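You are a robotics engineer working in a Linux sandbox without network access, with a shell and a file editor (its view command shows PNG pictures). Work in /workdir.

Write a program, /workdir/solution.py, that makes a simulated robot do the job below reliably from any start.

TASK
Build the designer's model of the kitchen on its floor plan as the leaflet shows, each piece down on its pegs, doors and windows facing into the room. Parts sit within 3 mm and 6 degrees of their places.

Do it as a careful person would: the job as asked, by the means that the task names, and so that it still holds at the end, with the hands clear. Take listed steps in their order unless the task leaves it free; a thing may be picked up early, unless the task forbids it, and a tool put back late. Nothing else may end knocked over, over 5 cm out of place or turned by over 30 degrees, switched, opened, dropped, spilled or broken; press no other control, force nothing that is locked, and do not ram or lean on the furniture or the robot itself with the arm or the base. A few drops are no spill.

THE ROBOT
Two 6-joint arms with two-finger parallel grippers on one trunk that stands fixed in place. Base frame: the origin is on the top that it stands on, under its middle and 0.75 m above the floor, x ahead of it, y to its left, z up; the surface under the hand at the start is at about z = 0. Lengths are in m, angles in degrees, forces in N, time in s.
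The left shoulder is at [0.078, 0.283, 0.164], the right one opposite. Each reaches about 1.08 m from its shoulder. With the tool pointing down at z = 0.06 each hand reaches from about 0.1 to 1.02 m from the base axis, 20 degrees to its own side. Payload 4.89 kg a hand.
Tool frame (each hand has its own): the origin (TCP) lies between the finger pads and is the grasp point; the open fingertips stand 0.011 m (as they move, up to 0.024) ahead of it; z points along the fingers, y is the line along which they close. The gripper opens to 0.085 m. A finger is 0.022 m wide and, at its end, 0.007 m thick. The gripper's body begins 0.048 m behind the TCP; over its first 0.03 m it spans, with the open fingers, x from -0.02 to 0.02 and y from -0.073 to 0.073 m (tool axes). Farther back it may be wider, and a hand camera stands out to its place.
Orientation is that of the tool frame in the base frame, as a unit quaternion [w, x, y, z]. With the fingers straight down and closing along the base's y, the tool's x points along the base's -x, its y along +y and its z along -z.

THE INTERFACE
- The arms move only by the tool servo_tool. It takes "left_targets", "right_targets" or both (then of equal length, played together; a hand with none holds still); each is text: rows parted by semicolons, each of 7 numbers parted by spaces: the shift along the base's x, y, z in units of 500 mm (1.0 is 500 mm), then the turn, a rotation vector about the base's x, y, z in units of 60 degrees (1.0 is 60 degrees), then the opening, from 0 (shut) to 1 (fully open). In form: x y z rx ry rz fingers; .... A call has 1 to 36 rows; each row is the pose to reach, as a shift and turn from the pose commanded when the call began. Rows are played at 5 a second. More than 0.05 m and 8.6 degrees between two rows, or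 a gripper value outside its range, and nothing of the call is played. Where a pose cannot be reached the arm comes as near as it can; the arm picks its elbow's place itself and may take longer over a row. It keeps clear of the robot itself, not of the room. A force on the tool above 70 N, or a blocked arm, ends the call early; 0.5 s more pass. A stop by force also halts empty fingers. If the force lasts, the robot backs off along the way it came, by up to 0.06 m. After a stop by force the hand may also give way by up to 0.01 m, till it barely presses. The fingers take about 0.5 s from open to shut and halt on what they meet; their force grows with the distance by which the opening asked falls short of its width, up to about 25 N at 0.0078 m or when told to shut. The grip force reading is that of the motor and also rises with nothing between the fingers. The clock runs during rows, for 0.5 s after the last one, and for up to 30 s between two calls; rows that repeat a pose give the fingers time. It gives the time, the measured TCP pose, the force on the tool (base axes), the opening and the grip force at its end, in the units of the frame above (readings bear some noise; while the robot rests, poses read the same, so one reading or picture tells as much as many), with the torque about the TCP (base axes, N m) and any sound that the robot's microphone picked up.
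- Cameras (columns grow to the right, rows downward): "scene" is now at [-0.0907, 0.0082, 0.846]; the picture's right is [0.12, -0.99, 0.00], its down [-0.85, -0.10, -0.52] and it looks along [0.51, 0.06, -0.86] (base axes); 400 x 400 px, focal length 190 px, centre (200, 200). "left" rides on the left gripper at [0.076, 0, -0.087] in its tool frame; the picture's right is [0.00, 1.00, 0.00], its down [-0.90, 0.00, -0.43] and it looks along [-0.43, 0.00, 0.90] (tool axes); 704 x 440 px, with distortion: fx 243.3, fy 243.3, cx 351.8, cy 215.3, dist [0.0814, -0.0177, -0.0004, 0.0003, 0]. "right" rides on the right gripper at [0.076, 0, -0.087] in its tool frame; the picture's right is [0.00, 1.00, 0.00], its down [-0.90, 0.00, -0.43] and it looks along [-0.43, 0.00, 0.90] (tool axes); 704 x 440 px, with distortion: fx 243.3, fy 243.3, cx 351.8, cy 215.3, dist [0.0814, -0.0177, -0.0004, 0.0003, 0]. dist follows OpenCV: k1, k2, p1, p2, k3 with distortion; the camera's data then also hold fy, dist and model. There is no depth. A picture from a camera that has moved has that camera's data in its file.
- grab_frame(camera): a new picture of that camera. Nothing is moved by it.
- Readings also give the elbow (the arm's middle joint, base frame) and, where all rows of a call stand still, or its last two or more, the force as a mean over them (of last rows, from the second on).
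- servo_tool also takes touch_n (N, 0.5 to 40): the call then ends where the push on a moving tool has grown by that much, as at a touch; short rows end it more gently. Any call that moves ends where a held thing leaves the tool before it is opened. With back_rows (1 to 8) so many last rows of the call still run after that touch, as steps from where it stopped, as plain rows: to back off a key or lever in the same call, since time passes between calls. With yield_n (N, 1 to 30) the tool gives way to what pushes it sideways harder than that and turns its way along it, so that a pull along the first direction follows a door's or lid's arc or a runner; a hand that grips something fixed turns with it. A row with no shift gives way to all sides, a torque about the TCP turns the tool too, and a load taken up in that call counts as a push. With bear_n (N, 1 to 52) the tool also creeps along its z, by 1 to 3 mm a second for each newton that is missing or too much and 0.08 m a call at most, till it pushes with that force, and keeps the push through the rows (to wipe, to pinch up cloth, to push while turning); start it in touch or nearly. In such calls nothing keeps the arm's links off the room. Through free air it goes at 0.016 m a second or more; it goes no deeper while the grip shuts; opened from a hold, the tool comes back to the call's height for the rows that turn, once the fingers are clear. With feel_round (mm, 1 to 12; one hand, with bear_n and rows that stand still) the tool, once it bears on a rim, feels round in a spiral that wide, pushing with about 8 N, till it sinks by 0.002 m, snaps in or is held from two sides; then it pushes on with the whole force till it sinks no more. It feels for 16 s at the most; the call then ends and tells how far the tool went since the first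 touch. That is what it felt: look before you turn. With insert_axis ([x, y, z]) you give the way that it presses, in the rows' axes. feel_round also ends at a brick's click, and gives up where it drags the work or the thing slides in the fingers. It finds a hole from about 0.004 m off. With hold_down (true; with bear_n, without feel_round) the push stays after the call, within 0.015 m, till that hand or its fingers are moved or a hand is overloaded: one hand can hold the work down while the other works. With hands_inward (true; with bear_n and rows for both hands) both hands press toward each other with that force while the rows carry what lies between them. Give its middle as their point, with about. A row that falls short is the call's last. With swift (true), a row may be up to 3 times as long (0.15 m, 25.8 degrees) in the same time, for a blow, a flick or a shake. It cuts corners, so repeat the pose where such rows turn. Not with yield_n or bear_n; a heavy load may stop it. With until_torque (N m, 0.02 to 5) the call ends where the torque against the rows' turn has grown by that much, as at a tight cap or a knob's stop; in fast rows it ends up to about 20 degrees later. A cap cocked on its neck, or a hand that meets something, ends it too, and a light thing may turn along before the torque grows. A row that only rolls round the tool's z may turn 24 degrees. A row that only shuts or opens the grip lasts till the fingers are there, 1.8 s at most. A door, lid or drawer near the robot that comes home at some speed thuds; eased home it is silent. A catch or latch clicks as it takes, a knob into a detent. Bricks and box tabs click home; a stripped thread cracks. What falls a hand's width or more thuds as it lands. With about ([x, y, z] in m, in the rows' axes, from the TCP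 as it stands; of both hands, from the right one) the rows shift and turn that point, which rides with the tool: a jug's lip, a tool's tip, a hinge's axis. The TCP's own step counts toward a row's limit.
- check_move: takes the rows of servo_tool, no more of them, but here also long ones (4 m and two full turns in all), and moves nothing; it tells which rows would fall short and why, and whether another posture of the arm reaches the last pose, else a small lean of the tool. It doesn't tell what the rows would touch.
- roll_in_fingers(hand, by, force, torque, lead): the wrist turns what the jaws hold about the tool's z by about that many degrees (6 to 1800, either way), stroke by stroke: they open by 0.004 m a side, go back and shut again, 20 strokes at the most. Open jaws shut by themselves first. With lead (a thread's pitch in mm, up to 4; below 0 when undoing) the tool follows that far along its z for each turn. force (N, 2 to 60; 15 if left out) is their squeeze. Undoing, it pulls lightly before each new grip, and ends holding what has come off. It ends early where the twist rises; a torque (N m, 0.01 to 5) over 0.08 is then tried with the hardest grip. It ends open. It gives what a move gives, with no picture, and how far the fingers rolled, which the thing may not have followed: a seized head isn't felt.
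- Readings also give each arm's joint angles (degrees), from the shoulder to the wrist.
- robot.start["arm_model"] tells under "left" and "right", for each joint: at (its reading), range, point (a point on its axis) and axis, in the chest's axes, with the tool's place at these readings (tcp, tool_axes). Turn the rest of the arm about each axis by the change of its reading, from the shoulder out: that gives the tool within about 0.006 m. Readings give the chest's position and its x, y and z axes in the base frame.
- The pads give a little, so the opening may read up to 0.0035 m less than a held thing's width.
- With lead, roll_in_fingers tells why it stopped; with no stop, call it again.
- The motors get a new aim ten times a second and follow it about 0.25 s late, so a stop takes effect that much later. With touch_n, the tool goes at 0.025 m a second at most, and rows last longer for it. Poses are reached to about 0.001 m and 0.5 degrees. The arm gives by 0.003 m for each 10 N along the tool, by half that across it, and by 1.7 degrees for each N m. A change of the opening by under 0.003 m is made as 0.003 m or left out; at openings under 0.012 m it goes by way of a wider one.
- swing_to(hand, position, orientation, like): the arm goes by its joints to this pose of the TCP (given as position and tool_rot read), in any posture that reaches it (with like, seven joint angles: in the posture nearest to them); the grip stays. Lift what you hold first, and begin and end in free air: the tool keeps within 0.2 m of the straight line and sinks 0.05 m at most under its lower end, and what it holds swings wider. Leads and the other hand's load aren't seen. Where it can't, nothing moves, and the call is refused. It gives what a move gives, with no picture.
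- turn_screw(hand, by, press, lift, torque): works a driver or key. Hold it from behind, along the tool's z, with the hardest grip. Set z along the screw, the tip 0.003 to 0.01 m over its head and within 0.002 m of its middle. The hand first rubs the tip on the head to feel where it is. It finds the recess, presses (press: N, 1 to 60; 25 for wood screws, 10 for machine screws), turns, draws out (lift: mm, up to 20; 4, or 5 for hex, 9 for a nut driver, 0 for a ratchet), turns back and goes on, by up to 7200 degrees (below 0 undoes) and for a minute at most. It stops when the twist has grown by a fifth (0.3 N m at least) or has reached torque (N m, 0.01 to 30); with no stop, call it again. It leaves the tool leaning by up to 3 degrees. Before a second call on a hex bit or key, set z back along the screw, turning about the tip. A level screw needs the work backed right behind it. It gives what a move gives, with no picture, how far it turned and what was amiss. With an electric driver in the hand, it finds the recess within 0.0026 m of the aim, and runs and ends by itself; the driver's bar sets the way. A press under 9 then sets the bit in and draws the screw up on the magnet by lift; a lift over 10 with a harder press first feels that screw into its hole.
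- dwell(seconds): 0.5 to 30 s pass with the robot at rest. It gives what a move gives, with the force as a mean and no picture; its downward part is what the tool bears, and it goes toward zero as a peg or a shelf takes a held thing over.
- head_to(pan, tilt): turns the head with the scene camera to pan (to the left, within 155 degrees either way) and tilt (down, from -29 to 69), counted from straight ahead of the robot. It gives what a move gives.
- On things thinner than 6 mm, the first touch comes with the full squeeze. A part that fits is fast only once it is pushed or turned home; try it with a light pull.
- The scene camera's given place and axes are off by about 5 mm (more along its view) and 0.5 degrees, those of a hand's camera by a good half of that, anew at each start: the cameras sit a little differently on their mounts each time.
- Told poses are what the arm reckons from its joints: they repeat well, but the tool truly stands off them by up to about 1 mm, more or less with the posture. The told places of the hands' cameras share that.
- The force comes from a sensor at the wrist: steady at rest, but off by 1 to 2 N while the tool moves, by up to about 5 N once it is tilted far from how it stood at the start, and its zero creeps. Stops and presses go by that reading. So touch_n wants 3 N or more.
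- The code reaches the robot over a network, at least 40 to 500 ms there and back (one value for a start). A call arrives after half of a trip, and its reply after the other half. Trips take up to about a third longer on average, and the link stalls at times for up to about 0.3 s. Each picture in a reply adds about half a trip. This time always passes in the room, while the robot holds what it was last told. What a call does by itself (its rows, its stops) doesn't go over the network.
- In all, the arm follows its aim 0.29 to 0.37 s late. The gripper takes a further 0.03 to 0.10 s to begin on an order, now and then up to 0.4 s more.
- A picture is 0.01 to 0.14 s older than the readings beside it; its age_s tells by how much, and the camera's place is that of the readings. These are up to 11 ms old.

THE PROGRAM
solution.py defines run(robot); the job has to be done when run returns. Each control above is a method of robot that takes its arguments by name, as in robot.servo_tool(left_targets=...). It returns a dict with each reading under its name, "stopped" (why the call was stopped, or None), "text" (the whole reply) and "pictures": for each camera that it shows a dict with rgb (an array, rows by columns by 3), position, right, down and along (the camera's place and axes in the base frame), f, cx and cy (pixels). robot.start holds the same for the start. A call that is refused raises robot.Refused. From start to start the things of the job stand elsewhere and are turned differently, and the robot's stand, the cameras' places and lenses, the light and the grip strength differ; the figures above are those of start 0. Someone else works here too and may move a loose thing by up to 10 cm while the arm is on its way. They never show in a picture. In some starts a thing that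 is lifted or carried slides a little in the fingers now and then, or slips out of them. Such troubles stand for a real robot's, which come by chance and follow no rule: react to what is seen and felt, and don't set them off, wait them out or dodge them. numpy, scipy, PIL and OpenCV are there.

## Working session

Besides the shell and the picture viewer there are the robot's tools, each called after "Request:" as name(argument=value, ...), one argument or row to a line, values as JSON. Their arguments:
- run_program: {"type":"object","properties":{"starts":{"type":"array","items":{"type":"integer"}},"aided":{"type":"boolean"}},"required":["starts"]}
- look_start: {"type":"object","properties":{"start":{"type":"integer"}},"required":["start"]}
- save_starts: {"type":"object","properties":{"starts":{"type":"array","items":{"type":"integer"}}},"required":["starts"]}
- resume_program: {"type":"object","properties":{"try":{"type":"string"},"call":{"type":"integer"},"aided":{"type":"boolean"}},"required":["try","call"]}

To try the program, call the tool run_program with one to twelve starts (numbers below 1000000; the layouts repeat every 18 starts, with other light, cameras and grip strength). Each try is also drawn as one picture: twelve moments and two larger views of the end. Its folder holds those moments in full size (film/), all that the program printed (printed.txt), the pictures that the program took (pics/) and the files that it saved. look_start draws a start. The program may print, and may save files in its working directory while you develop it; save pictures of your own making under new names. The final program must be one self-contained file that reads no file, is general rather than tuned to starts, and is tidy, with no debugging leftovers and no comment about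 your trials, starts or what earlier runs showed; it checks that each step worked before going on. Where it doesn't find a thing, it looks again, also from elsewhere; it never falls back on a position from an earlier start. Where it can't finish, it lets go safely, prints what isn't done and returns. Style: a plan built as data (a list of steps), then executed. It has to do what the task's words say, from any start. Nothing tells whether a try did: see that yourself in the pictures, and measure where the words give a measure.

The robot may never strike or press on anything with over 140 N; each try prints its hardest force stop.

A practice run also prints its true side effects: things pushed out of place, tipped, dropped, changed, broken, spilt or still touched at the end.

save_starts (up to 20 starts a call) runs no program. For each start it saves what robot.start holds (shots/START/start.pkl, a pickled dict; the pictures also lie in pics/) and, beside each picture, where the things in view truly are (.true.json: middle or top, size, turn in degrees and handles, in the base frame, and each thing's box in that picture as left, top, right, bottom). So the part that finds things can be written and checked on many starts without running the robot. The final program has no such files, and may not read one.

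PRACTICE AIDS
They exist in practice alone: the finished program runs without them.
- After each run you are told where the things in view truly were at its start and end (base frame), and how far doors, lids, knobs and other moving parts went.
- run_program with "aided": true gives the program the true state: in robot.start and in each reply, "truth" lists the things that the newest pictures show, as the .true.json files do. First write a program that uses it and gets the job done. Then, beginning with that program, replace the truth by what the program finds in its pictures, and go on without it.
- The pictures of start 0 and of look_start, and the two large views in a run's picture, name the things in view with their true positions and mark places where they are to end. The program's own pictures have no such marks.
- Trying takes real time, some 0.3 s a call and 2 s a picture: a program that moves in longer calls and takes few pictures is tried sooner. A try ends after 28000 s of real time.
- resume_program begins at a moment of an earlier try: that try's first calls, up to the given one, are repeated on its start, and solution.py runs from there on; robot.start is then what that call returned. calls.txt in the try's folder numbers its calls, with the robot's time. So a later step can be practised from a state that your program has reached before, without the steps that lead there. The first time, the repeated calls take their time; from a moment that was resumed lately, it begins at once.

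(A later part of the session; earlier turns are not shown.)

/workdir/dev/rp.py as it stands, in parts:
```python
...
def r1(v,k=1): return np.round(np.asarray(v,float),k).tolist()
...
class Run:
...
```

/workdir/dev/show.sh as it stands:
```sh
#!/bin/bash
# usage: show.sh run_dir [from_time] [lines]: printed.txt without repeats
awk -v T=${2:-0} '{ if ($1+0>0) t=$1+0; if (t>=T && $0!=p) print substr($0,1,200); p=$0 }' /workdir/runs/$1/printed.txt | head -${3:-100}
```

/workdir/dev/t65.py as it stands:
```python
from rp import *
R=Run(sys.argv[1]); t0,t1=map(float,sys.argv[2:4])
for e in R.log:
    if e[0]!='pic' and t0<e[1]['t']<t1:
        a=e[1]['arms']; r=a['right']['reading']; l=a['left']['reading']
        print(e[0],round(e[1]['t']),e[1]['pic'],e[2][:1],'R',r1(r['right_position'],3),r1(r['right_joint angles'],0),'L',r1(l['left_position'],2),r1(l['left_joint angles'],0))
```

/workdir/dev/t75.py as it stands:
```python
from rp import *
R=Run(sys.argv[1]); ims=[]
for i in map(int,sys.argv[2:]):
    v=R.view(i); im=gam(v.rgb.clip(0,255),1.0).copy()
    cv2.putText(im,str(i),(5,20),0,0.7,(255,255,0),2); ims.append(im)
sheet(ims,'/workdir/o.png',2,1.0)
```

View /workdir/o.png

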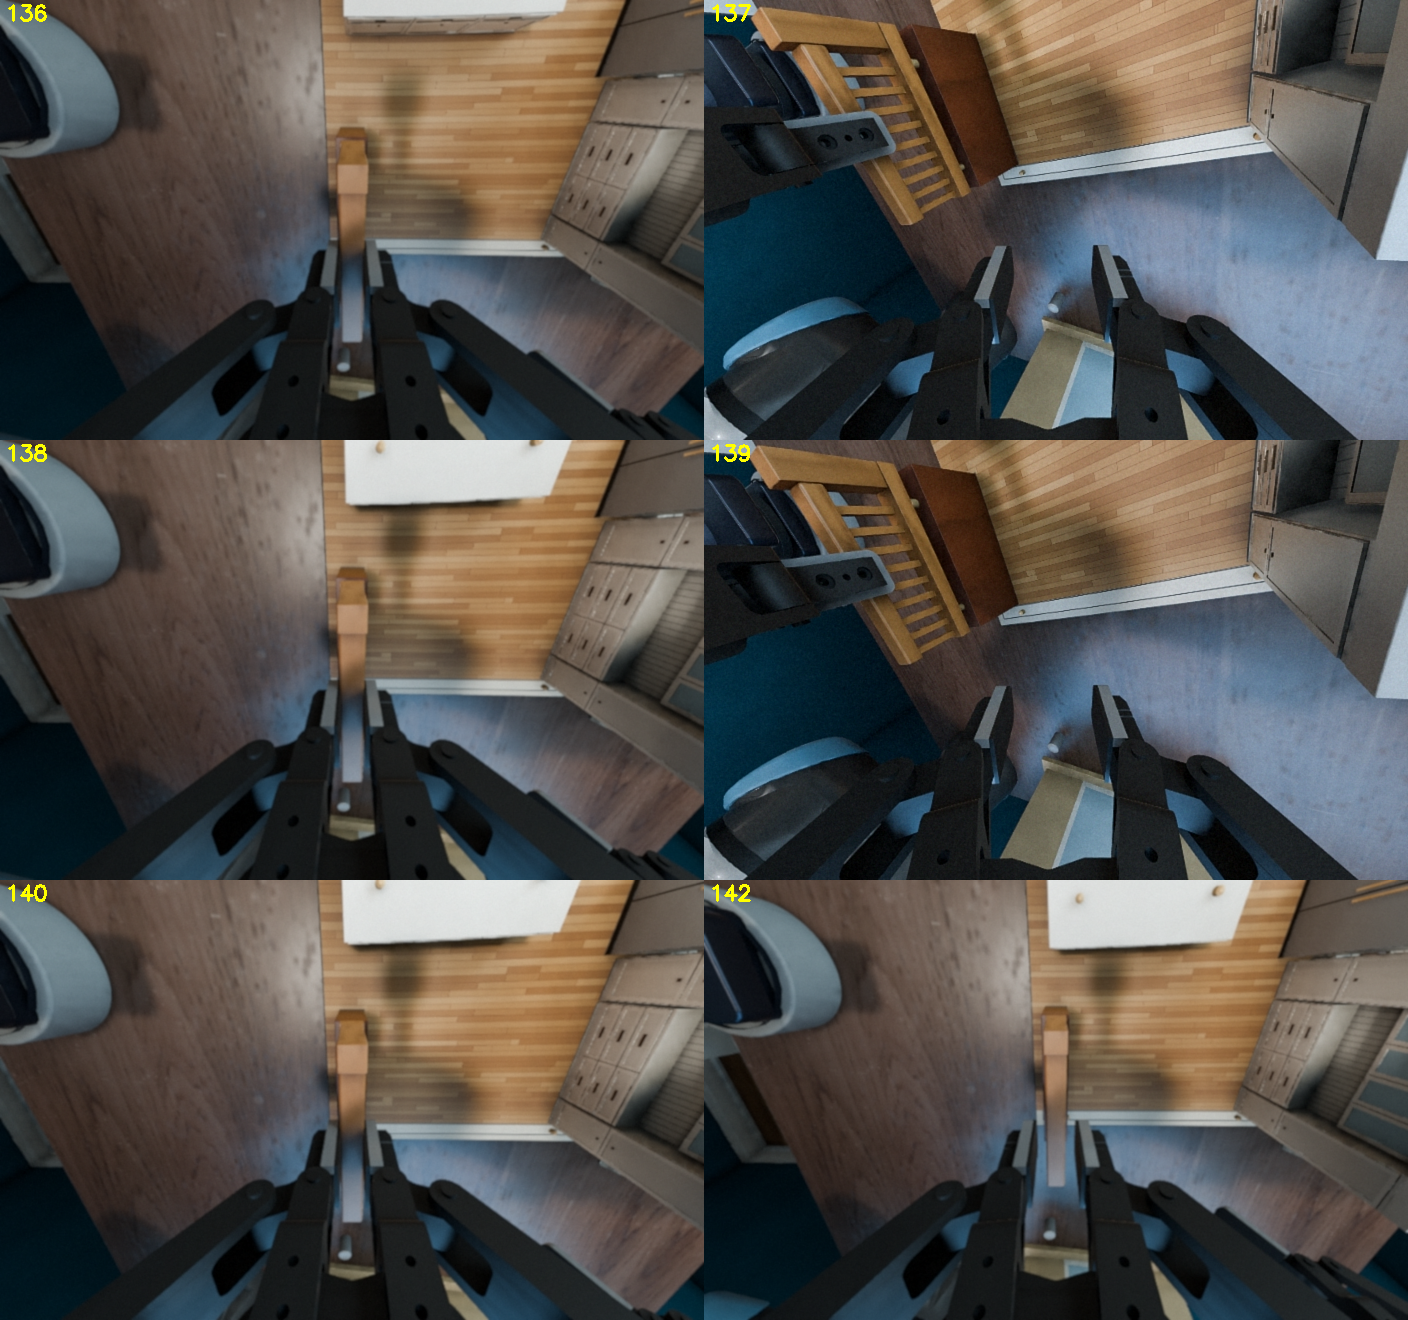

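```bash
cd /workdir && cat > dev/t78.py <<'EOF'
from rp import *
# changes in the true places of things that no hand holds
for name in sys.argv[1:]:
    R=Run(name); last={}; print('==',name)
    t=0; held={}; i=0; heldby=[]
    for e in R.log:
        if e[0]!='pic':
            t=e[1]['t']; now=[x['load']['name'] for x in e[1]['arms'].values() if x['load']]
            for k in now: held[k]=i
            continue
        for th in e[2] or []:
            c=np.array(th['centre']); k=th['name'].replace('model ','')
            if k=='pantry':
                olds=last.setdefault('P',[])
                if not any(np.linalg.norm(c-o)<0.002 for o in olds):
                    if len(olds)>1 and held.get(k,-9)<i-3: print(i,'t%d'%t,e[1],k,'->',r1(c,3))
                    olds.append(c)
                continue
            if k in last and np.linalg.norm(c-last[k][0])>0.003 and held.get(k,-9)<last[k][1]: print(i,'t%d'%t,e[1],k,'last seen',last[k][1],r1(last[k][0],3),'->',r1(c,3),round(th['yaw']))
            last[k]=c,i
        i+=1
EOF
python dev/t78.py 018_start0 018_start1 018_start3 018_start6 018_start12 017_start0 017_start1 017_start2 017_start5 017_start11 017_start12 2>&1 | cut -c1-150 | awk '/^==/{n=0} {n++; if(n<14) print}'
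```

```text
== 018_start0
41 t328 right beadboard niche last seen 40 [0.324, -0.195, 0.017] -> [0.297, -0.288, 0.017] -93
== 018_start1
89 t800 right beadboard niche last seen 88 [0.465, -0.041, 0.087] -> [0.484, -0.039, 0.037] -90
89 t800 right china cupboard last seen 88 [0.463, -0.041, 0.121] -> [0.506, -0.054, 0.024] -89
89 t800 right pantry -> [0.502, -0.105, 0.067]
102 t919 right crown molding last seen 101 [0.457, -0.04, 0.151] -> [0.381, -0.088, 0.026] 81
127 t1185 right crown molding last seen 126 [0.457, -0.041, 0.151] -> [0.375, -0.101, 0.026] 55
150 t1447 right crown molding last seen 149 [0.458, -0.041, 0.151] -> [0.408, -0.123, 0.026] 93
165 t1595 right crown molding last seen 164 [0.457, -0.041, 0.151] -> [0.453, -0.043, 0.113] -93
251 t2457 left beadboard niche last seen 250 [0.484, -0.039, 0.037] -> [0.49, -0.048, 0.029] -90
251 t2457 left china cupboard last seen 250 [0.506, -0.054, 0.024] -> [0.519, -0.054, 0.024] -90
251 t2457 left pantry -> [0.509, -0.131, 0.043]
251 t2457 left crown molding last seen 250 [0.452, -0.043, 0.112] -> [0.449, -0.054, 0.103] -82
253 t2485 left pantry -> [0.509, -0.135, 0.04]
== 018_start3
51 t412 left fridge cupboard last seen 50 [0.579, 0.327, 0.016] -> [0.673, 0.329, 0.016] -30
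138 t1206 right island base last seen 137 [0.295, 0.072, 0.045] -> [0.297, 0.055, 0.048] -87
300 t2448 left island base last seen 299 [0.302, 0.044, 0.047] -> [0.302, 0.04, 0.045] -88
302 t2448 left island top last seen 301 [0.297, 0.071, 0.068] -> [0.296, 0.118, 0.025] 92
== 018_start6
== 018_start12
89 t610 right crown molding last seen 88 [0.199, -0.28, 0.006] -> [0.272, -0.308, 0.006] 4
== 017_start0
== 017_start1
195 t1466 left hutch wall last seen 194 [0.481, -0.013, 0.096] -> [0.49, -0.021, 0.15] -91
202 t1497 left hutch wall last seen 201 [0.481, -0.012, 0.095] -> [0.482, -0.012, 0.09] -91
213 t1613 right arch last seen 212 [0.486, 0.161, 0.09] -> [0.476, 0.162, 0.09] -91
229 t1697 right pantry -> [0.46, 0.014, 0.086]
233 t1728 right hutch wall last seen 232 [0.483, -0.012, 0.09] -> [0.495, -0.012, 0.09] -91
257 t1917 right pantry -> [0.458, -0.095, 0.086]
270 t1977 right sink unit last seen 269 [0.317, 0.192, 0.044] -> [0.317, 0.184, 0.047] -90
270 t1977 right sink counter last seen 269 [0.317, 0.191, 0.073] -> [0.317, 0.174, 0.075] -90
270 t1977 right microwave last seen 269 [0.365, 0.192, 0.08] -> [0.364, 0.173, 0.082] -90
360 t2679 right arch last seen 246 [0.476, 0.162, 0.09] -> [0.537, 0.159, 0.076] -91
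== 017_start2
== 017_start5
133 t1014 left sink unit last seen 132 [0.472, 0.235, 0.024] -> [0.461, 0.263, 0.024] 179
291 t2422 right patio door wall last seen 289 [0.373, -0.478, 0.071] -> [0.373, -0.483, 0.071] -90
== 017_start11
39 t247 right beadboard niche last seen 38 [0.243, -0.317, 0.017] -> [0.175, -0.323, 0.017] -93
== 017_start12
92 t572 right pantry -> [0.442, 0.03, 0.087]
92 t572 right fridge last seen 91 [0.436, 0.062, 0.072] -> [0.436, 0.068, 0.074] -88
92 t572 right fridge cupboard last seen 91 [0.436, 0.063, 0.134] -> [0.436, 0.074, 0.136] -88
93 t576 right pantry -> [0.442, 0.032, 0.087]
93 t576 right fridge cupboard last seen 92 [0.436, 0.074, 0.136] -> [0.436, 0.079, 0.136] -88
94 t584 left fridge last seen 93 [0.436, 0.07, 0.075] -> [0.436, 0.062, 0.072] -88
94 t584 left fridge cupboard last seen 93 [0.436, 0.079, 0.136] -> [0.436, 0.062, 0.134] -88
```

```bash
cd /workdir && dev/show.sh 018_start1 0 400 | grep -v "^ *[0-9]* detect" | cut -c1-190 | awk '$1+0>520 || /^At/' | sed -n 1,60p
```

```text
  534   over 0.92 true-est [0.1,-0.1,0.5] 0
  561   sight* 0.94 0.97 0.92/0.96/129 at [8.8,-0.2,92.4][-0.2,0.3,-0.1] slid [-0.1,0.0,0.1][-0.0,0.1,0.0] sd0.3 true [-0.4,-0.5,0.5] 0
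  572   sight* 0.96 0.95 0.91/0.94/108 at [-0.6,1.4,7.3][0.5,0.1,0.0] slid [0.2,0.6,-0.0][0.3,-0.2,0.0] sd0.5 true [0.3,-0.1,0.0] 0
  584   push True [0.3,-0.1,0.2] 0.6 [0.8,-0.3,0.2] 0.4 [0.7,-0.1,-0.1] 0.4 [-0.4,-0.3,2.0] 1.1
  584   sight* 0.96 0.95 0.75/0.85/100 at [1.0,-1.0,0.3][-0.3,-0.5,-0.0] slid [-0.1,-0.2,-0.1][-0.1,-0.6,-0.0] sd0.5 true [-0.3,-0.4,0.4] 0
  590   stands pantry True 0.97/0.97/29 [-0.3,0.3,1.0][-0.1,-0.3,-0.1] looks 0 true [-0.7,0.8,0.5] 0
  590 PICK china cupboard right [0.42,-0.19,0.02] w22 o28 contact [8.0,0.0,35.0] lean 12 merit 0.82
  610   over 0.96 true-est [-0.5,-0.3,0.5] -0
  640   sight* 0.99 0.90 0.94/0.94/108 at [10.1,0.2,15.9][-0.2,-0.3,-0.2] slid [0.8,-0.0,-0.2][-0.1,-0.2,-0.1] sd0.2 true [-0.1,-0.7,-0.5] 0
  646   sight* 0.98 0.90 0.98/0.98/118 at [-0.2,0.2,8.5][0.3,0.3,-0.1] slid [0.3,0.2,-0.2][-0.1,-0.0,-0.0] sd0.2 true [-0.1,-0.6,-0.1] 0
  658   push True [0.1,0.1,0.1] -0.1 [-0.1,-0.1,0.2] -0.1 [-0.2,0.1,0.2] -0.2 [-0.4,-0.1,3.1] 1.6
  658   sight* 0.99 0.90 0.97/0.97/115 at [-0.2,-0.0,0.2][-0.2,-0.1,-0.2] slid [0.2,0.3,-0.2][0.0,-0.2,-0.2] sd0.2 true [0.2,-0.6,0.0] 0
  664   stands china cupboard True 0.87/0.90/68 [-0.2,0.2,0.1][-0.1,0.2,-0.3] looks 0 true [0.0,0.1,0.5] 0
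  683 face pantry True looks 1
  683 PICK pantry right [0.14,-0.21,0.06] w33 o49 contact [-0.0,0.0,110.0] lean 0 merit 1.00
  695   over 0.95 true-est [0.4,-0.7,0.5] -0
  722   sight* 0.95 0.87 0.88/0.93/137 at [8.9,-0.5,16.1][0.1,0.3,0.3] slid [0.4,-0.3,-0.4][-0.0,0.2,0.1] sd0.3 true [-0.1,0.2,0.1] 0
  728   sight* 0.88 0.86 0.94/0.97/125 at [0.3,0.7,7.8][0.2,-0.4,-0.4] slid [0.0,-0.0,-0.1][0.1,0.0,-0.0] sd0.3 true [-0.6,0.2,0.2] -0
  740   push True [0.4,-0.2,0.6] 0.4 [0.6,-0.2,2.5] 1.0 [1.1,-0.8,-0.3] -0.2 [0.0,-0.3,1.8] 0.8
  740   sight* 0.95 0.86 0.90/0.85/125 at [0.3,-0.4,0.3][0.1,-0.1,-0.5] slid [0.0,-0.3,-0.2][-0.1,-0.2,-0.0] sd0.5 true [-0.5,0.1,0.4] -0
  746   stands pantry True 1.00/1.00/68 [-0.7,-0.6,0.4][-0.2,0.2,-0.0] looks 0 true [-0.1,0.3,0.5] -1
  746 PICK crown molding right [0.15,-0.34,0.01] w33 o49 contact [22.0,0.0,9.0] lean 33 merit -0.15
  769   over 0.88 true-est [-0.4,-0.2,-0.0] -180
At the crown molding: the crown molding doesn't show in the hand.
  816   set down [0.35,-0.25,0.0]
  829 STOPPED stopped in row 13 (right hand): the force on the tool changed by as much as was asked; the commanded pose now lies on th
  850 examine crown molding True 0.88 -> 0.82 [0.35,-0.25,0.01] true-est [0.2,-0.4,-0.0] -180
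  850 PICK crown molding right [0.35,-0.25,0.01] w33 o49 contact [-0.0,0.0,7.0] lean 0 merit 0.69
  868   over 0.74 true-est [0.3,-0.2,-0.0] -180
  902   sight* 0.98 0.80 0.76/0.86/218 at [0.4,0.6,15.5][-0.1,0.0,0.2] slid [-0.4,0.4,-0.2][0.1,-0.1,0.1] sd0.2 true [-0.2,0.5,0.1] -180
  908   sight* 1.00 0.83 0.76/0.80/215 at [-0.3,-0.4,7.9][-0.2,0.1,0.2] slid [-0.5,0.3,0.0][0.1,-0.1,0.0] sd0.2 true [-0.6,0.7,-0.4] -180
  920   push True [0.0,0.2,0.3] -0.2 [0.0,0.4,0.5] -0.4 [0.0,-0.1,0.5] -0.3 [0.0,-0.4,2.3] 1.2
  920   sight* 1.00 0.86 0.65/0.63/195 SLID 0.70/0.72/193 at [-0.6,0.4,-0.3][0.3,0.2,-0.3] slid [-0.7,0.3,-0.4][0.1,-0.1,0.0] sd0.2 true [-0.2,0.7,-0.5] 180
  951   stands crown molding False 0.32/0.28/423 [0.1,-0.5,0.1][0.6,0.4,-0.2] looks 2 true [-76.5,-47.0,-125.0] 172
At the crown molding: the crown molding isn't down on its pegs.
  970 PICK crown molding right [0.38,-0.09,0.03] w33 o49 contact [-57.0,0.0,3.0] lean 33 merit -1.01
  989   over 0.93 true-est [-0.6,0.1,0.5] 0
  996   set down [0.31,-0.2,0.07]
 1015 STOPPED stopped in row 14 (right hand): the force on the tool changed by as much as was asked; the commanded pose now lies on th
 1035 examine crown molding True 0.93 -> 0.77 [0.3,-0.2,0.07] true-est [-0.1,-0.3,0.0] -13
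 1055 face crown molding True looks 2
 1055 PICK crown molding right [0.3,-0.2,0.07] w33 o49 contact [-56.0,0.0,9.0] lean 33 merit -0.96
 1069   over 0.79 true-est [0.1,-0.2,0.0] 138
 1077   set down [0.2,-0.25,0.0]
 1093 STOPPED stopped in row 13 (right hand): the force on the tool changed by as much as was asked; the commanded pose now lies on th
 1125 examine crown molding True 0.79 -> 0.79 [0.2,-0.25,0.01] true-est [-0.3,-0.2,0.0] 0
 1125 PICK crown molding right [0.2,-0.25,0.01] w33 o49 contact [-2.0,0.0,8.0] lean 12 merit 0.60
 1138   over 0.83 true-est [-0.5,-0.3,0.0] 0
 1168   sight* 1.00 0.83 0.77/0.88/203 at [-0.0,0.5,15.8][0.1,-0.0,-0.3] slid [0.7,-0.1,-0.4][-0.1,-0.1,-0.1] sd0.2 true [0.3,0.4,-0.1] -1
 1174   sight* 0.95 0.84 0.83/0.91/196 at [-0.2,0.8,8.1][0.1,-0.2,0.2] slid [0.6,-0.5,-0.3][-0.2,0.1,-0.2] sd0.2 true [-0.4,0.5,-0.5] -0
 1185   push True [0.6,0.4,0.4] 0.5 [0.0,0.6,0.4] 0.4 [0.4,0.0,0.4] 0.5 [1.0,-0.1,1.7] 1.2
 1185   sight* 1.00 0.86 0.73/0.84/197 at [0.1,-0.1,-0.2][0.1,0.1,0.1] slid [0.5,-0.2,-0.3][-0.1,0.1,-0.0] sd0.2 true [0.2,0.4,-0.4] 0
 1218   stands crown molding False 0.37/0.33/405 [1.1,-0.1,-0.4][-0.5,-0.7,-0.7] looks 2 true [-82.4,-60.1,-125.0] 146
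At the crown molding: the crown molding isn't down on its pegs.
 1237 PICK crown molding left [0.38,-0.1,0.03] w33 o49 contact [-61.0,0.0,4.0] lean 33 merit -1.13
 1264   over 0.92 true-est [-0.1,0.0,0.5] -0
 1271   set down [0.31,-0.2,0.07]
 1289 STOPPED stopped in row 14 (left hand): the force on the tool changed by as much as was asked; the commanded pose now lies on the
 1317 examine crown molding True 0.92 -> 0.75 [0.3,-0.2,0.07] true-est [-0.3,-0.7,0.0] 19
 1317 PICK crown molding right [0.3,-0.2,0.07] w33 o49 contact [-52.0,0.0,9.0] lean 33 merit -0.90
```

```bash
cd /workdir && cat dev/m_view.py dev/m_solid.py
```

```text
# ----------------------------------------------------------------------------
# Pictures, and fitting the edges of a known shape to them
# ----------------------------------------------------------------------------

def nudged(frame, values):
    """A pose moved along and turned about its own axes: three shifts, three turns."""
    return frame @ pose(values[:3], turn(values[3:6]))


class View:
    """A picture with its camera's pose, and what of it the robot itself covers."""

    def __init__(self, picture, mount=np.zeros(6), covers=()):
        self.rgb = picture["rgb"].astype(np.float32)
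        self.focal = np.array([picture["f"], picture.get("fy", picture["f"])])
        self.centre = np.array([picture["cx"], picture["cy"]])
        self.lens = np.asarray(picture.get("dist", np.zeros(5)), float)
        axes = np.column_stack([picture["right"], picture["down"], picture["along"]])
        self.told = pose(picture["position"], Rotation.from_matrix(axes).as_matrix())
        self.camera = nudged(self.told, mount)
        self.free = self.uncovered(covers)

    @property
    def eye(self):
        return self.camera[:3, 3]

    def uncovered(self, covers, coarse=4):
        rows, columns = self.rgb.shape[:2]
        grid = np.mgrid[:rows:coarse, :columns:coarse][::-1].transpose(1, 2, 0) + (coarse - 1) / 2
        matrix = np.array([[self.focal[0], 0, self.centre[0]], [0, self.focal[1], self.centre[1]], Z])
        flat = cv2.undistortPoints(grid.reshape(-1, 1, 2), matrix, self.lens).reshape(-1, 2)
        far = apply(self.camera, unit(np.column_stack([flat, np.ones(len(flat))])))
        covered = np.zeros(len(far), bool)
        for solid in covers:
            covered |= solid.hide(self.eye, far)
        covered = ndimage.binary_dilation(covered.reshape(grid.shape[:2]))
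        free = ~np.kron(covered, np.ones((coarse, coarse), bool))[:rows, :columns]
        free[:3] = free[-3:] = free[:, :3] = free[:, -3:] = False
        return free

    def pixels(self, points):
        """Where points of the camera's own frame show; off the picture if they don't."""
        depth = points[..., 2]
        x, y = (points[..., i] / np.maximum(depth, 1e-6) for i in (0, 1))
        square = x * x + y * y
        shown = (depth > 0.01) & (square < 3.0)
        square = np.minimum(square, 3.0)
        k1, k2, p1, p2, k3 = self.lens
        bulge = 1 + square * (k1 + square * (k2 + square * k3))
        bent = np.stack([x * bulge + 2 * p1 * x * y + p2 * (square + 2 * x * x),
                         y * bulge + 2 * p2 * x * y + p1 * (square + 2 * y * y)], axis=-1)
        return np.where(shown[..., None], bent * self.focal + self.centre, -50.0)

    def project(self, points):
        return self.pixels(apply(inv(self.camera), points))

    def shows(self, pixels):
        rows, columns = self.free.shape
        return self.free[np.clip(pixels[..., 1] + 0.5, 0, rows - 1).astype(int),
                         np.clip(pixels[..., 0] + 0.5, 0, columns - 1).astype(int)]

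    def colours(self, pixels, how=cv2.INTER_CUBIC):
        maps = pixels.reshape(-1, pixels.shape[-2], 2).astype(np.float32)
        found = cv2.remap(self.rgb, maps, None, how, borderMode=cv2.BORDER_REPLICATE)
        return found.reshape(*pixels.shape[:-1], 3)

    def find_edges(self, pixels, normals, radius, rising):
        """Along each normal: the offset of the best edge within the radius, its strength and its log contrast."""
        steps = np.arange(-radius - 3, radius + 3.01, 0.5)
        lines = pixels[:, None] + steps[:, None] * normals[:, None]
        sideways = (normals[:, ::-1] * [1, -1])[:, None]
        profile = sum(self.colours(lines + shift * sideways) for shift in (-1, 0, 1)) / 3
        slope = 2 * ndimage.gaussian_filter1d(profile, 1.3, axis=1, order=1)
        strength = np.where(rising[:, None], np.maximum(slope @ [0.2, 0.3, 0.5], 0), np.sqrt((slope ** 2).mean(2)))
        before, here, after = strength[:, 5:-7], strength[:, 6:-6], strength[:, 7:-5]
        offsets = steps[6:-6]
        peak = (here >= before) & (here > after)
        merit = peak * np.sqrt(here) * np.exp(-(offsets / radius) ** 2)
        best = np.arange(len(pixels)), merit.argmax(1)
        bend = np.minimum(before[best] - 2 * here[best] + after[best], -1e-6)
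        fine = 0.25 * (before[best] - after[best]) / bend
        level = np.log(np.maximum(profile.mean(2), 3))
        contrast = np.clip(level[best[0], best[1] + 11] - level[best[0], best[1] + 1], -1.3, 1.3)
        return offsets[best[1]] + np.clip(fine, -0.25, 0.25), here[best] * peak[best], contrast


# Sorts of edges: a body's; the rim of a bright, flat area; an inked line round such an area.  The last
# two run counter-clockwise.  In a blurred picture an inked line shows some pixels to its bright side,
# and any other edge some to its dark side for each unit of log contrast.
BODY, RIM, INK = range(3)
FAINT_EDGE, BLUR_SHIFTS, BLUR_DOUBTS = 2.0, np.array([0.6, 0.3]), (0.3, 0.15)


@dataclass
class Outline:
    """Sample points on a shape's edges, with each edge's direction and sort, and the shape's solid."""
    points: np.ndarray
    ways: np.ndarray
    sorts: np.ndarray
    solid: Boxes = field(default_factory=Boxes)

    @classmethod
    def of(cls, edges, step, sort):
        points, ways = [], []
        for start, end in np.asarray(edges, float):
            length = np.linalg.norm(end - start)
            inset = min(1.5 * MM, 0.3 * length) * unit(end - start)
            samples = spaced(start + inset, end - inset, min(step, max(length / 6, 2 * MM)))
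            points += list(samples)
            ways += [unit(end - start)] * len(samples)
        return cls(np.reshape(points, (-1, 3)), np.reshape(ways, (-1, 3)), np.full(len(points), sort))

    @classmethod
    def of_blocks(cls, blocks, solid):
        """The outer edges of blocks that may adjoin each other."""
        edges = [(corners[i], corners[i | bit]) for corners in blocks.corners()
                 for bit in (4, 2, 1) for i in range(8) if not i & bit]
        whole = cls.of(edges, 3 * MM, BODY)
        first, second = np.roll(whole.ways, 1, axis=1), np.roll(whole.ways, 2, axis=1)
        filled = sum((solid.distances(whole.points + 0.6 * MM * (a * first + b * second)) == 0).any(0)
                     for a in (-1, 1) for b in (-1, 1))
        return cls(whole.points[filled == 1], whole.ways[filled == 1], whole.sorts[filled == 1], solid)

    @classmethod
    def of_drum(cls, radius, height):
        """The two rims of an upright cylinder."""
        spokes = np.array([turn(angle * Z) @ X for angle in range(0, 360, 12)])
        core = Boxes([height / 2 * Z] * 6, [turn(angle * Z) for angle in range(0, 90, 15)],
                     [(0.7 * radius, 0.7 * radius, height / 2)] * 6)
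        return cls(np.vstack([radius * spokes, radius * spokes + height * Z]), np.tile(np.cross(Z, spokes), (2, 1)),
                   np.full(2 * len(spokes), BODY), core)

    def __add__(self, other):
        return Outline(np.vstack([self.points, other.points]), np.vstack([self.ways, other.ways]),
                       np.r_[self.sorts, other.sorts], self.solid + other.solid)

    def at(self, frame):
        return Outline(apply(frame, self.points), self.ways @ frame[:3, :3].T, self.sorts, self.solid.at(frame))

    def only(self, chosen):
        return Outline(self.points[chosen], self.ways[chosen], self.sorts[chosen], self.solid)

    def seen(self, view, frame, others):
        """The samples that a view shows of the shape at a pose."""
        points = apply(frame, self.points)
        index = np.flatnonzero(view.shows(view.project(points)))
        blockers = self.solid.grown(-0.15 * MM).at(frame) + others
        return index[~blockers.hide(view.eye, points[index])]

    def crowded(self, view, frame, index):
        """Which of some samples lie on inner edges, too near the shape's border to show apart from it."""
        eye = apply(inv(frame), view.eye)
        rays = unit(self.points[index] - eye)
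        pixel = unit(np.cross(rays, self.ways[index])) / view.focal[0]
        near, far = (self.solid.hide(eye, eye + rays + count * pixel) & self.solid.hide(eye, eye + rays - count * pixel)
                     for count in (0.05, 3.5))
        return near & ~far


@dataclass
class Match:
    """What one view says about an outline: for each sample, where the edge was found."""
    view: View
    index: np.ndarray
    normals: np.ndarray
    found: np.ndarray
    strength: np.ndarray
    blur: np.ndarray         # how each of the two blur shifts bears on each sample
    misses: np.ndarray = None

    @property
    def hits(self):
        return (self.strength > FAINT_EDGE) & (np.abs(self.misses) < 1.0)


def match_edges(outline, view, frame, others, radius, shift):
    index = outline.seen(view, frame, others)
    points = apply(frame, outline.points[index])
    pixels = view.project(points)
    tangents = view.project(points + MM * outline.ways[index] @ frame[:3, :3].T) - pixels
    scale = MM * view.focal[0] / np.linalg.norm(points - view.eye, axis=1)
    keep = np.linalg.norm(tangents, axis=1) > 0.3 * scale
    if (outline.sorts == BODY).all():
        keep &= ~outline.crowded(view, frame, index)
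    index, pixels, normals = index[keep], pixels[keep] + shift, unit(tangents[keep])[:, ::-1] * [1, -1]
    if len(index) < 3:
        return None
    offsets, strength, contrast = view.find_edges(pixels, normals, radius, outline.sorts[index] != BODY)
    inked = outline.sorts[index] == INK
    return Match(view, index, normals, pixels + offsets[:, None] * normals, strength,
                 np.column_stack([inked, -contrast * ~inked]))


def fit_outline(outline, views, frame_for, doubts, radii, others=Boxes(), slack=1e-3):
    """Adjust values, which start at zero, till the outline lies on the pictures' edges.

    frame_for(values, view) is the shape's pose as that view sees it; doubts tell how far each value may
    well be off, and slack how many pixels each picture may be; radii are the search widths, in pixels,
    of the successive rounds.  Returns the values, their covariance and the last round's matches.
    """
    count, steps = len(doubts), np.diag(doubts) * 1e-3
    doubts = np.r_[doubts, BLUR_DOUBTS, np.full(2 * len(views), slack)]
    values, stiffness, matches = np.zeros(len(doubts)), np.diag(doubts ** -2), []

    def misses_at(trial):
        return np.concatenate([((m.view.project(apply(frame_for(trial, m.view), outline.points[m.index])) - m.found)
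                                * m.normals).sum(1) + m.blur @ BLUR_SHIFTS for m in matches])

    for radius in radii:
        matches = [match_edges(outline, view, frame_for(values[:count], view), others, radius, shift)
                   for view, shift in zip(views, values[count + 2:].reshape(-1, 2))]
        matches = [m for m in matches if m]
        if not matches:
            break
        misses = misses_at(values[:count])
        plain = np.vstack([np.hstack([m.blur] + [m.normals * (view is m.view) for view in views]) for m in matches])
        slopes = np.column_stack([(misses_at(values[:count] + step) - misses) / step.sum() for step in steps] + [plain])
        misses += plain @ values[count:]
        trust = np.clip((np.concatenate([m.strength for m in matches]) - FAINT_EDGE) / 6, 0, 1)
        change = np.zeros(len(doubts))
        for softness in np.array([0.5, 0.3, 0.2, 0.15, 0.15]) * radius + 0.15:
            weights = trust / (1 + ((misses + slopes @ change) / softness) ** 2) ** 2
            stiffness = slopes.T @ (weights[:, None] * slopes) + np.diag(doubts ** -2)
            change = -np.linalg.solve(stiffness, slopes.T @ (weights * misses) + values / doubts ** 2)
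        values = values + change
        ends = np.cumsum([len(m.index) for m in matches])[:-1]
        for m, part in zip(matches, np.split(misses + slopes @ change, ends)):
            m.misses = part
    return values[:count], np.linalg.inv(stiffness)[:count, :count], matches


def share_hit(matches):
    """The share of the expected edge points that were found in place."""
    return np.concatenate([m.hits for m in matches]).mean() if matches else 0.0


@dataclass
class Fit:
    """A fitted pose, with the covariance of its six values."""
    pose: np.ndarray
    covariance: np.ndarray
    hits: np.ndarray         # for each expected edge point, whether it was found in place
    axes: np.ndarray         # and along which of the shape's axes its edge runs

    @property
    def count(self):
        return len(self.hits)

    @property
    def share(self):
        return self.hits.sum() / max(self.count, 1)

    @property
    def even_share(self):
        """The share, with the short edges counting about as much as the long ones."""
        weights = 1 / (np.bincount(self.axes)[self.axes] + 10)
        return weights @ self.hits / max(weights.sum(), 1e-6)

    @property
    def merit(self):
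        """The even share, taken with doubt where few points show."""
        return self.even_share * self.count / (self.count + 12)


def fit_pose(outline, views, guess, doubts, radii, others=Boxes(), about=(0, 0, 0), slack=1e-3):
    """Fit a shape's whole pose; the doubts are along and about its own axes, at a point of it."""
    def frame_for(values, _=None):
        return nudged(guess @ pose(about), values) @ pose(np.negative(about))

    values, covariance, matches = fit_outline(outline, views, frame_for, doubts, radii, others, slack)
    index = [k for m in matches for k in m.index]
    return Fit(frame_for(values), covariance, np.array([hit for m in matches for hit in m.hits], bool),
               np.abs(outline.ways[index]).argmax(1))


def slid(frame, values):
    """A pose shifted on the table and turned about the vertical."""
    return pose(frame[:3, 3] + [values[0], values[1], 0], turn(values[2] * Z) @ frame[:3, :3])


CELL = 2 * MM


def grid_over(x0, x1, y0, y1):
    """Points of a level plane: x runs with the columns and y with the rows."""
    return np.dstack(np.meshgrid(np.arange(x0, x1, CELL), np.arange(y0, y1, CELL))).astype(np.float32)


def edge_field(views, height, grid):
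    """Edges at a height on which the views agree, as complex numbers at twice their normal's angle."""
    points = np.dstack([grid, np.full(grid.shape[:2], height, np.float32)])
    total, weight = np.zeros(grid.shape[:2], np.complex64), np.full(grid.shape[:2], 0.5, np.float32)
    for view in views:
        coarse = view.project(points[::4, ::4]).astype(np.float32)
        near = (np.linalg.norm(points[::4, ::4] - view.eye, axis=2) < 0.55) & view.shows(coarse)
        if not near.any():
            continue
        part = tuple(slice(4 * span.start, 4 * span.stop) for span in ndimage.find_objects(near.astype(int))[0])
        pixels = view.project(points[part])
        level = cv2.GaussianBlur(np.log(view.colours(pixels, cv2.INTER_LINEAR) + 12), (0, 0), 0.6)
        slope = cv2.Sobel(level, -1, 1, 0, scale=1 / 8) + 1j * cv2.Sobel(level, -1, 0, 1, scale=1 / 8)
        square = (slope ** 2).sum(2) / 3
        shown = cv2.erode(view.shows(pixels).astype(np.uint8), np.ones((5, 5)))
        total[part] += shown * square / (cv2.dilate(np.abs(square), np.ones((3, 3))) + 0.04 ** 2)
        weight[part] += shown
    return total / weight


class Turned:
    """An edge field laid anew along a yaw, for scoring rectangles that are turned that way."""

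    def __init__(self, edges, grid, yaw):
        rows, columns = edges.shape
        self.yaw, axes = yaw, turn(yaw * Z)[:2, :2]
        corners = np.array([(0, 0), (columns, 0), (0, rows), (columns, rows)]) @ axes
        first, size = corners.min(0), np.ptp(corners, axis=0).astype(int) + 1
        self.frame = flat_pose(*(grid[0, 0] + CELL * axes @ first), 0, yaw)
        across = (edges * np.exp(-2j * np.radians(yaw))).real.astype(np.float32)
        self.across = cv2.warpAffine(across, np.column_stack([axes, axes @ first]), tuple(size),
                                     flags=cv2.INTER_LINEAR | cv2.WARP_INVERSE_MAP)

    def sides(self, x0, x1, y0, y1):
        """For each cell as the origin: how well each side of a rectangle, in mm, lies on an edge."""
        x0, x1, y0, y1 = np.multiply((x0, x1, y0, y1), MM / CELL)
        along_y = cv2.blur(self.across, (1, int(y1 - y0 - 1) | 1))
        along_x = cv2.blur(-self.across, (int(x1 - x0 - 1) | 1, 1))
        x, y = (x0 + x1) / 2, (y0 + y1) / 2
        return [cv2.warpAffine(image, np.array([(1, 0, -dx), (0, 1, -dy)]), image.shape[::-1])
                for image, dx, dy in ((along_y, x0, y), (along_y, x1, y), (along_x, x, y0), (along_x, x, y1))]

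    def place(self, row, column):
        return self.frame @ pose((column * CELL, row * CELL, 0))


class Boxes:
    """A set of turned boxes: their middles, axes and half sizes."""

    def __init__(self, middles=(), axes=(), halves=()):
        self.middles = np.reshape(middles, (-1, 3))
        self.axes = np.reshape(axes, (-1, 3, 3))
        self.halves = np.reshape(halves, (-1, 3))

    @classmethod
    def spanning(cls, *spans):
        """Boxes from (x0, x1, y0, y1, z0, z1), given in mm."""
        ends = np.reshape(spans, (-1, 3, 2)) * MM
        return cls(ends.mean(2), [np.eye(3)] * len(ends), np.ptp(ends, axis=2) / 2)

    def __len__(self):
        return len(self.middles)

    def __add__(self, other):
        return Boxes(*(np.concatenate([getattr(self, name), getattr(other, name)])
                       for name in ("middles", "axes", "halves")))

    def __getitem__(self, index):
        return Boxes(self.middles[index], self.axes[index], self.halves[index])

    def at(self, frame):
        return Boxes(apply(frame, self.middles), frame[:3, :3] @ self.axes, self.halves)

    def grown(self, margin):
        return Boxes(self.middles, self.axes, self.halves + margin)

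    def widened(self, margin):
        """The boxes grown sideways only."""
        return Boxes(self.middles, self.axes, self.halves + margin * np.sqrt(np.maximum(1 - self.axes[:, 2] ** 2, 0)))

    def corners(self):
        signs = np.array(list(itertools.product((-1, 1), repeat=3)))
        return self.middles[:, None] + (signs * self.halves[:, None]) @ self.axes.transpose(0, 2, 1)

    def distances(self, points):
        """Distance of each point from each box, as boxes by points."""
        local = (np.reshape(points, (1, -1, 3)) - self.middles[:, None]) @ self.axes
        return np.linalg.norm(np.maximum(np.abs(local) - self.halves[:, None], 0), axis=2)

    def hide(self, eye, points):
        """Which of the points lie behind or inside a box, as seen from the eye."""
        origin = (eye - self.middles)[:, None] @ self.axes
        ways = (points - eye) @ self.axes + 1e-12
        near = (-np.sign(ways) * self.halves[:, None] - origin) / ways
        far = (np.sign(ways) * self.halves[:, None] - origin) / ways
        enter, leave = near.max(2), far.min(2)
        return ((enter < leave) & (enter < 1) & (leave > 0)).any(0)

    def gap(self, other, enough=0.05):
        """The least gap to the other boxes, below zero where they overlap."""
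        if not len(self) or not len(other):
            return enough
        reach = np.linalg.norm(self.halves, axis=1)
        theirs, mine = np.nonzero(other.distances(self.middles) - reach < enough)
        if not len(mine):
            return enough
        first, second = self.axes[mine].transpose(0, 2, 1), other.axes[theirs].transpose(0, 2, 1)
        crossed = unit(np.cross(first[:, :, None], second[:, None]).reshape(-1, 9, 3))
        ways = np.concatenate([first, second, crossed], axis=1)
        apart = np.abs(ways @ (other.middles[theirs] - self.middles[mine])[:, :, None])
        apart -= np.abs(ways @ self.axes[mine]) @ self.halves[mine][:, :, None]
        apart -= np.abs(ways @ other.axes[theirs]) @ other.halves[theirs][:, :, None]
        apart[np.linalg.norm(ways, axis=2) < 0.5] = -np.inf
        return min(enough, apart.max(axis=1).min())


@dataclass
class Balls:
    """A set of balls, which stands for the round links of an arm."""
    middles: np.ndarray
    radii: np.ndarray

    def __add__(self, other):
        return Balls(np.vstack([self.middles, other.middles]), np.r_[self.radii, other.radii])

    def gap(self, other):
        if isinstance(other, Boxes):
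            return (other.distances(self.middles) - self.radii).min(initial=1.0)
        apart = np.linalg.norm(self.middles[:, None] - other.middles, axis=2)
        return (apart - self.radii[:, None] - other.radii).min()

    def hide(self, eye, points):
        ways, offsets = unit(points - eye), self.middles - eye
        along = ways @ offsets.T
        aside = (offsets ** 2).sum(1) - along ** 2
        before = along < np.linalg.norm(points - eye, axis=1)[:, None]
        return ((aside < self.radii ** 2) & (along > 0) & before).any(1)
```

```bash
cd /workdir && python dev/t65.py 018_start1 740 805 | cut -c1-200; awk '$2>768 && $2<803' runs/018_start1/calls.txt | tr '\n' ';'; python dev/t75.py 018_start1 87 88 89 90
```

```text
stands 746 88 ['pantry'] R [0.456, -0.095, 0.194] [24.0, 4.0, 0.0, 108.0, 113.0, 90.0, 116.0] L [0.38, -0.02, 0.11] [48.0, 14.0, 0.0, 121.0, 152.0, 109.0, 123.0]
mend 746 88 [] R [0.456, -0.095, 0.194] [24.0, 4.0, 0.0, 108.0, 113.0, 90.0, 116.0] L [0.38, -0.02, 0.11] [48.0, 14.0, 0.0, 121.0, 152.0, 109.0, 123.0]
face 746 88 ['crown molding'] R [0.456, -0.095, 0.194] [24.0, 4.0, 0.0, 108.0, 113.0, 90.0, 116.0] L [0.38, -0.02, 0.11] [48.0, 14.0, 0.0, 121.0, 152.0, 109.0, 123.0]
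plan 746 88 ['crown molding'] R [0.456, -0.095, 0.194] [24.0, 4.0, 0.0, 108.0, 113.0, 90.0, 116.0] L [0.38, -0.02, 0.11] [48.0, 14.0, 0.0, 121.0, 152.0, 109.0, 123.0]
pick 746 88 ['crown molding'] R [0.456, -0.095, 0.194] [24.0, 4.0, 0.0, 108.0, 113.0, 90.0, 116.0] L [0.38, -0.02, 0.11] [48.0, 14.0, 0.0, 121.0, 152.0, 109.0, 123.0]
approach 746 88 ['crown molding'] R [0.456, -0.095, 0.194] [24.0, 4.0, 0.0, 108.0, 113.0, 90.0, 116.0] L [0.38, -0.02, 0.11] [48.0, 14.0, 0.0, 121.0, 152.0, 109.0, 123.0]
note 767 89 [88] R [0.15, -0.313, 0.057] [39.0, -25.0, 0.0, 156.0, 110.0, 116.0, 130.0] L [0.44, 0.42, 0.32] [-20.0, -19.0, 0.0, 109.0, 91.0, 90.0, -20.0]
lifted 777 89 ['right'] R [0.151, -0.313, 0.041] [39.0, -21.0, 0.0, 157.0, 116.0, 116.0, 130.0] L [0.44, 0.42, 0.32] [-20.0, -19.0, 0.0, 109.0, 91.0, 90.0, -20.0]
watch 788 89 ['right'] R [0.458, -0.013, 0.189] [42.0, 27.0, 0.0, 80.0, 82.0, 113.0, 138.0] L [0.44, 0.42, 0.32] [-20.0, -19.0, 0.0, 109.0, 91.0, 90.0, -20.0]
sight_load 800 89 ['right'] R [0.458, -0.013, 0.189] [42.0, 27.0, 0.0, 80.0, 82.0, 113.0, 138.0] L [0.35, -0.04, 0.14] [62.0, 20.0, 0.0, 126.0, 178.0, 134.0, -131.0]
mend 800 91 [] R [0.458, -0.013, 0.189] [42.0, 27.0, 0.0, 80.0, 82.0, 113.0, 138.0] L [0.35, -0.04, 0.14] [62.0, 20.0, 0.0, 126.0, 178.0, 134.0, -131.0]
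313 769.3 s servo_tool;314 769.8 s check_move;315 772.6 s servo_tool;316 774.8 s servo_tool;317 777.1 s servo_tool;318 778.6 s servo_tool;319 781.6 s servo_tool;320 786.6 s servo_tool;321 788.2 s servo_tool;322 794.5 s servo_tool;323 798.8 s servo_tool;324 800.4 s servo_tool;325 800.9 s grab_frame;326 801.6 s grab_frame;
```

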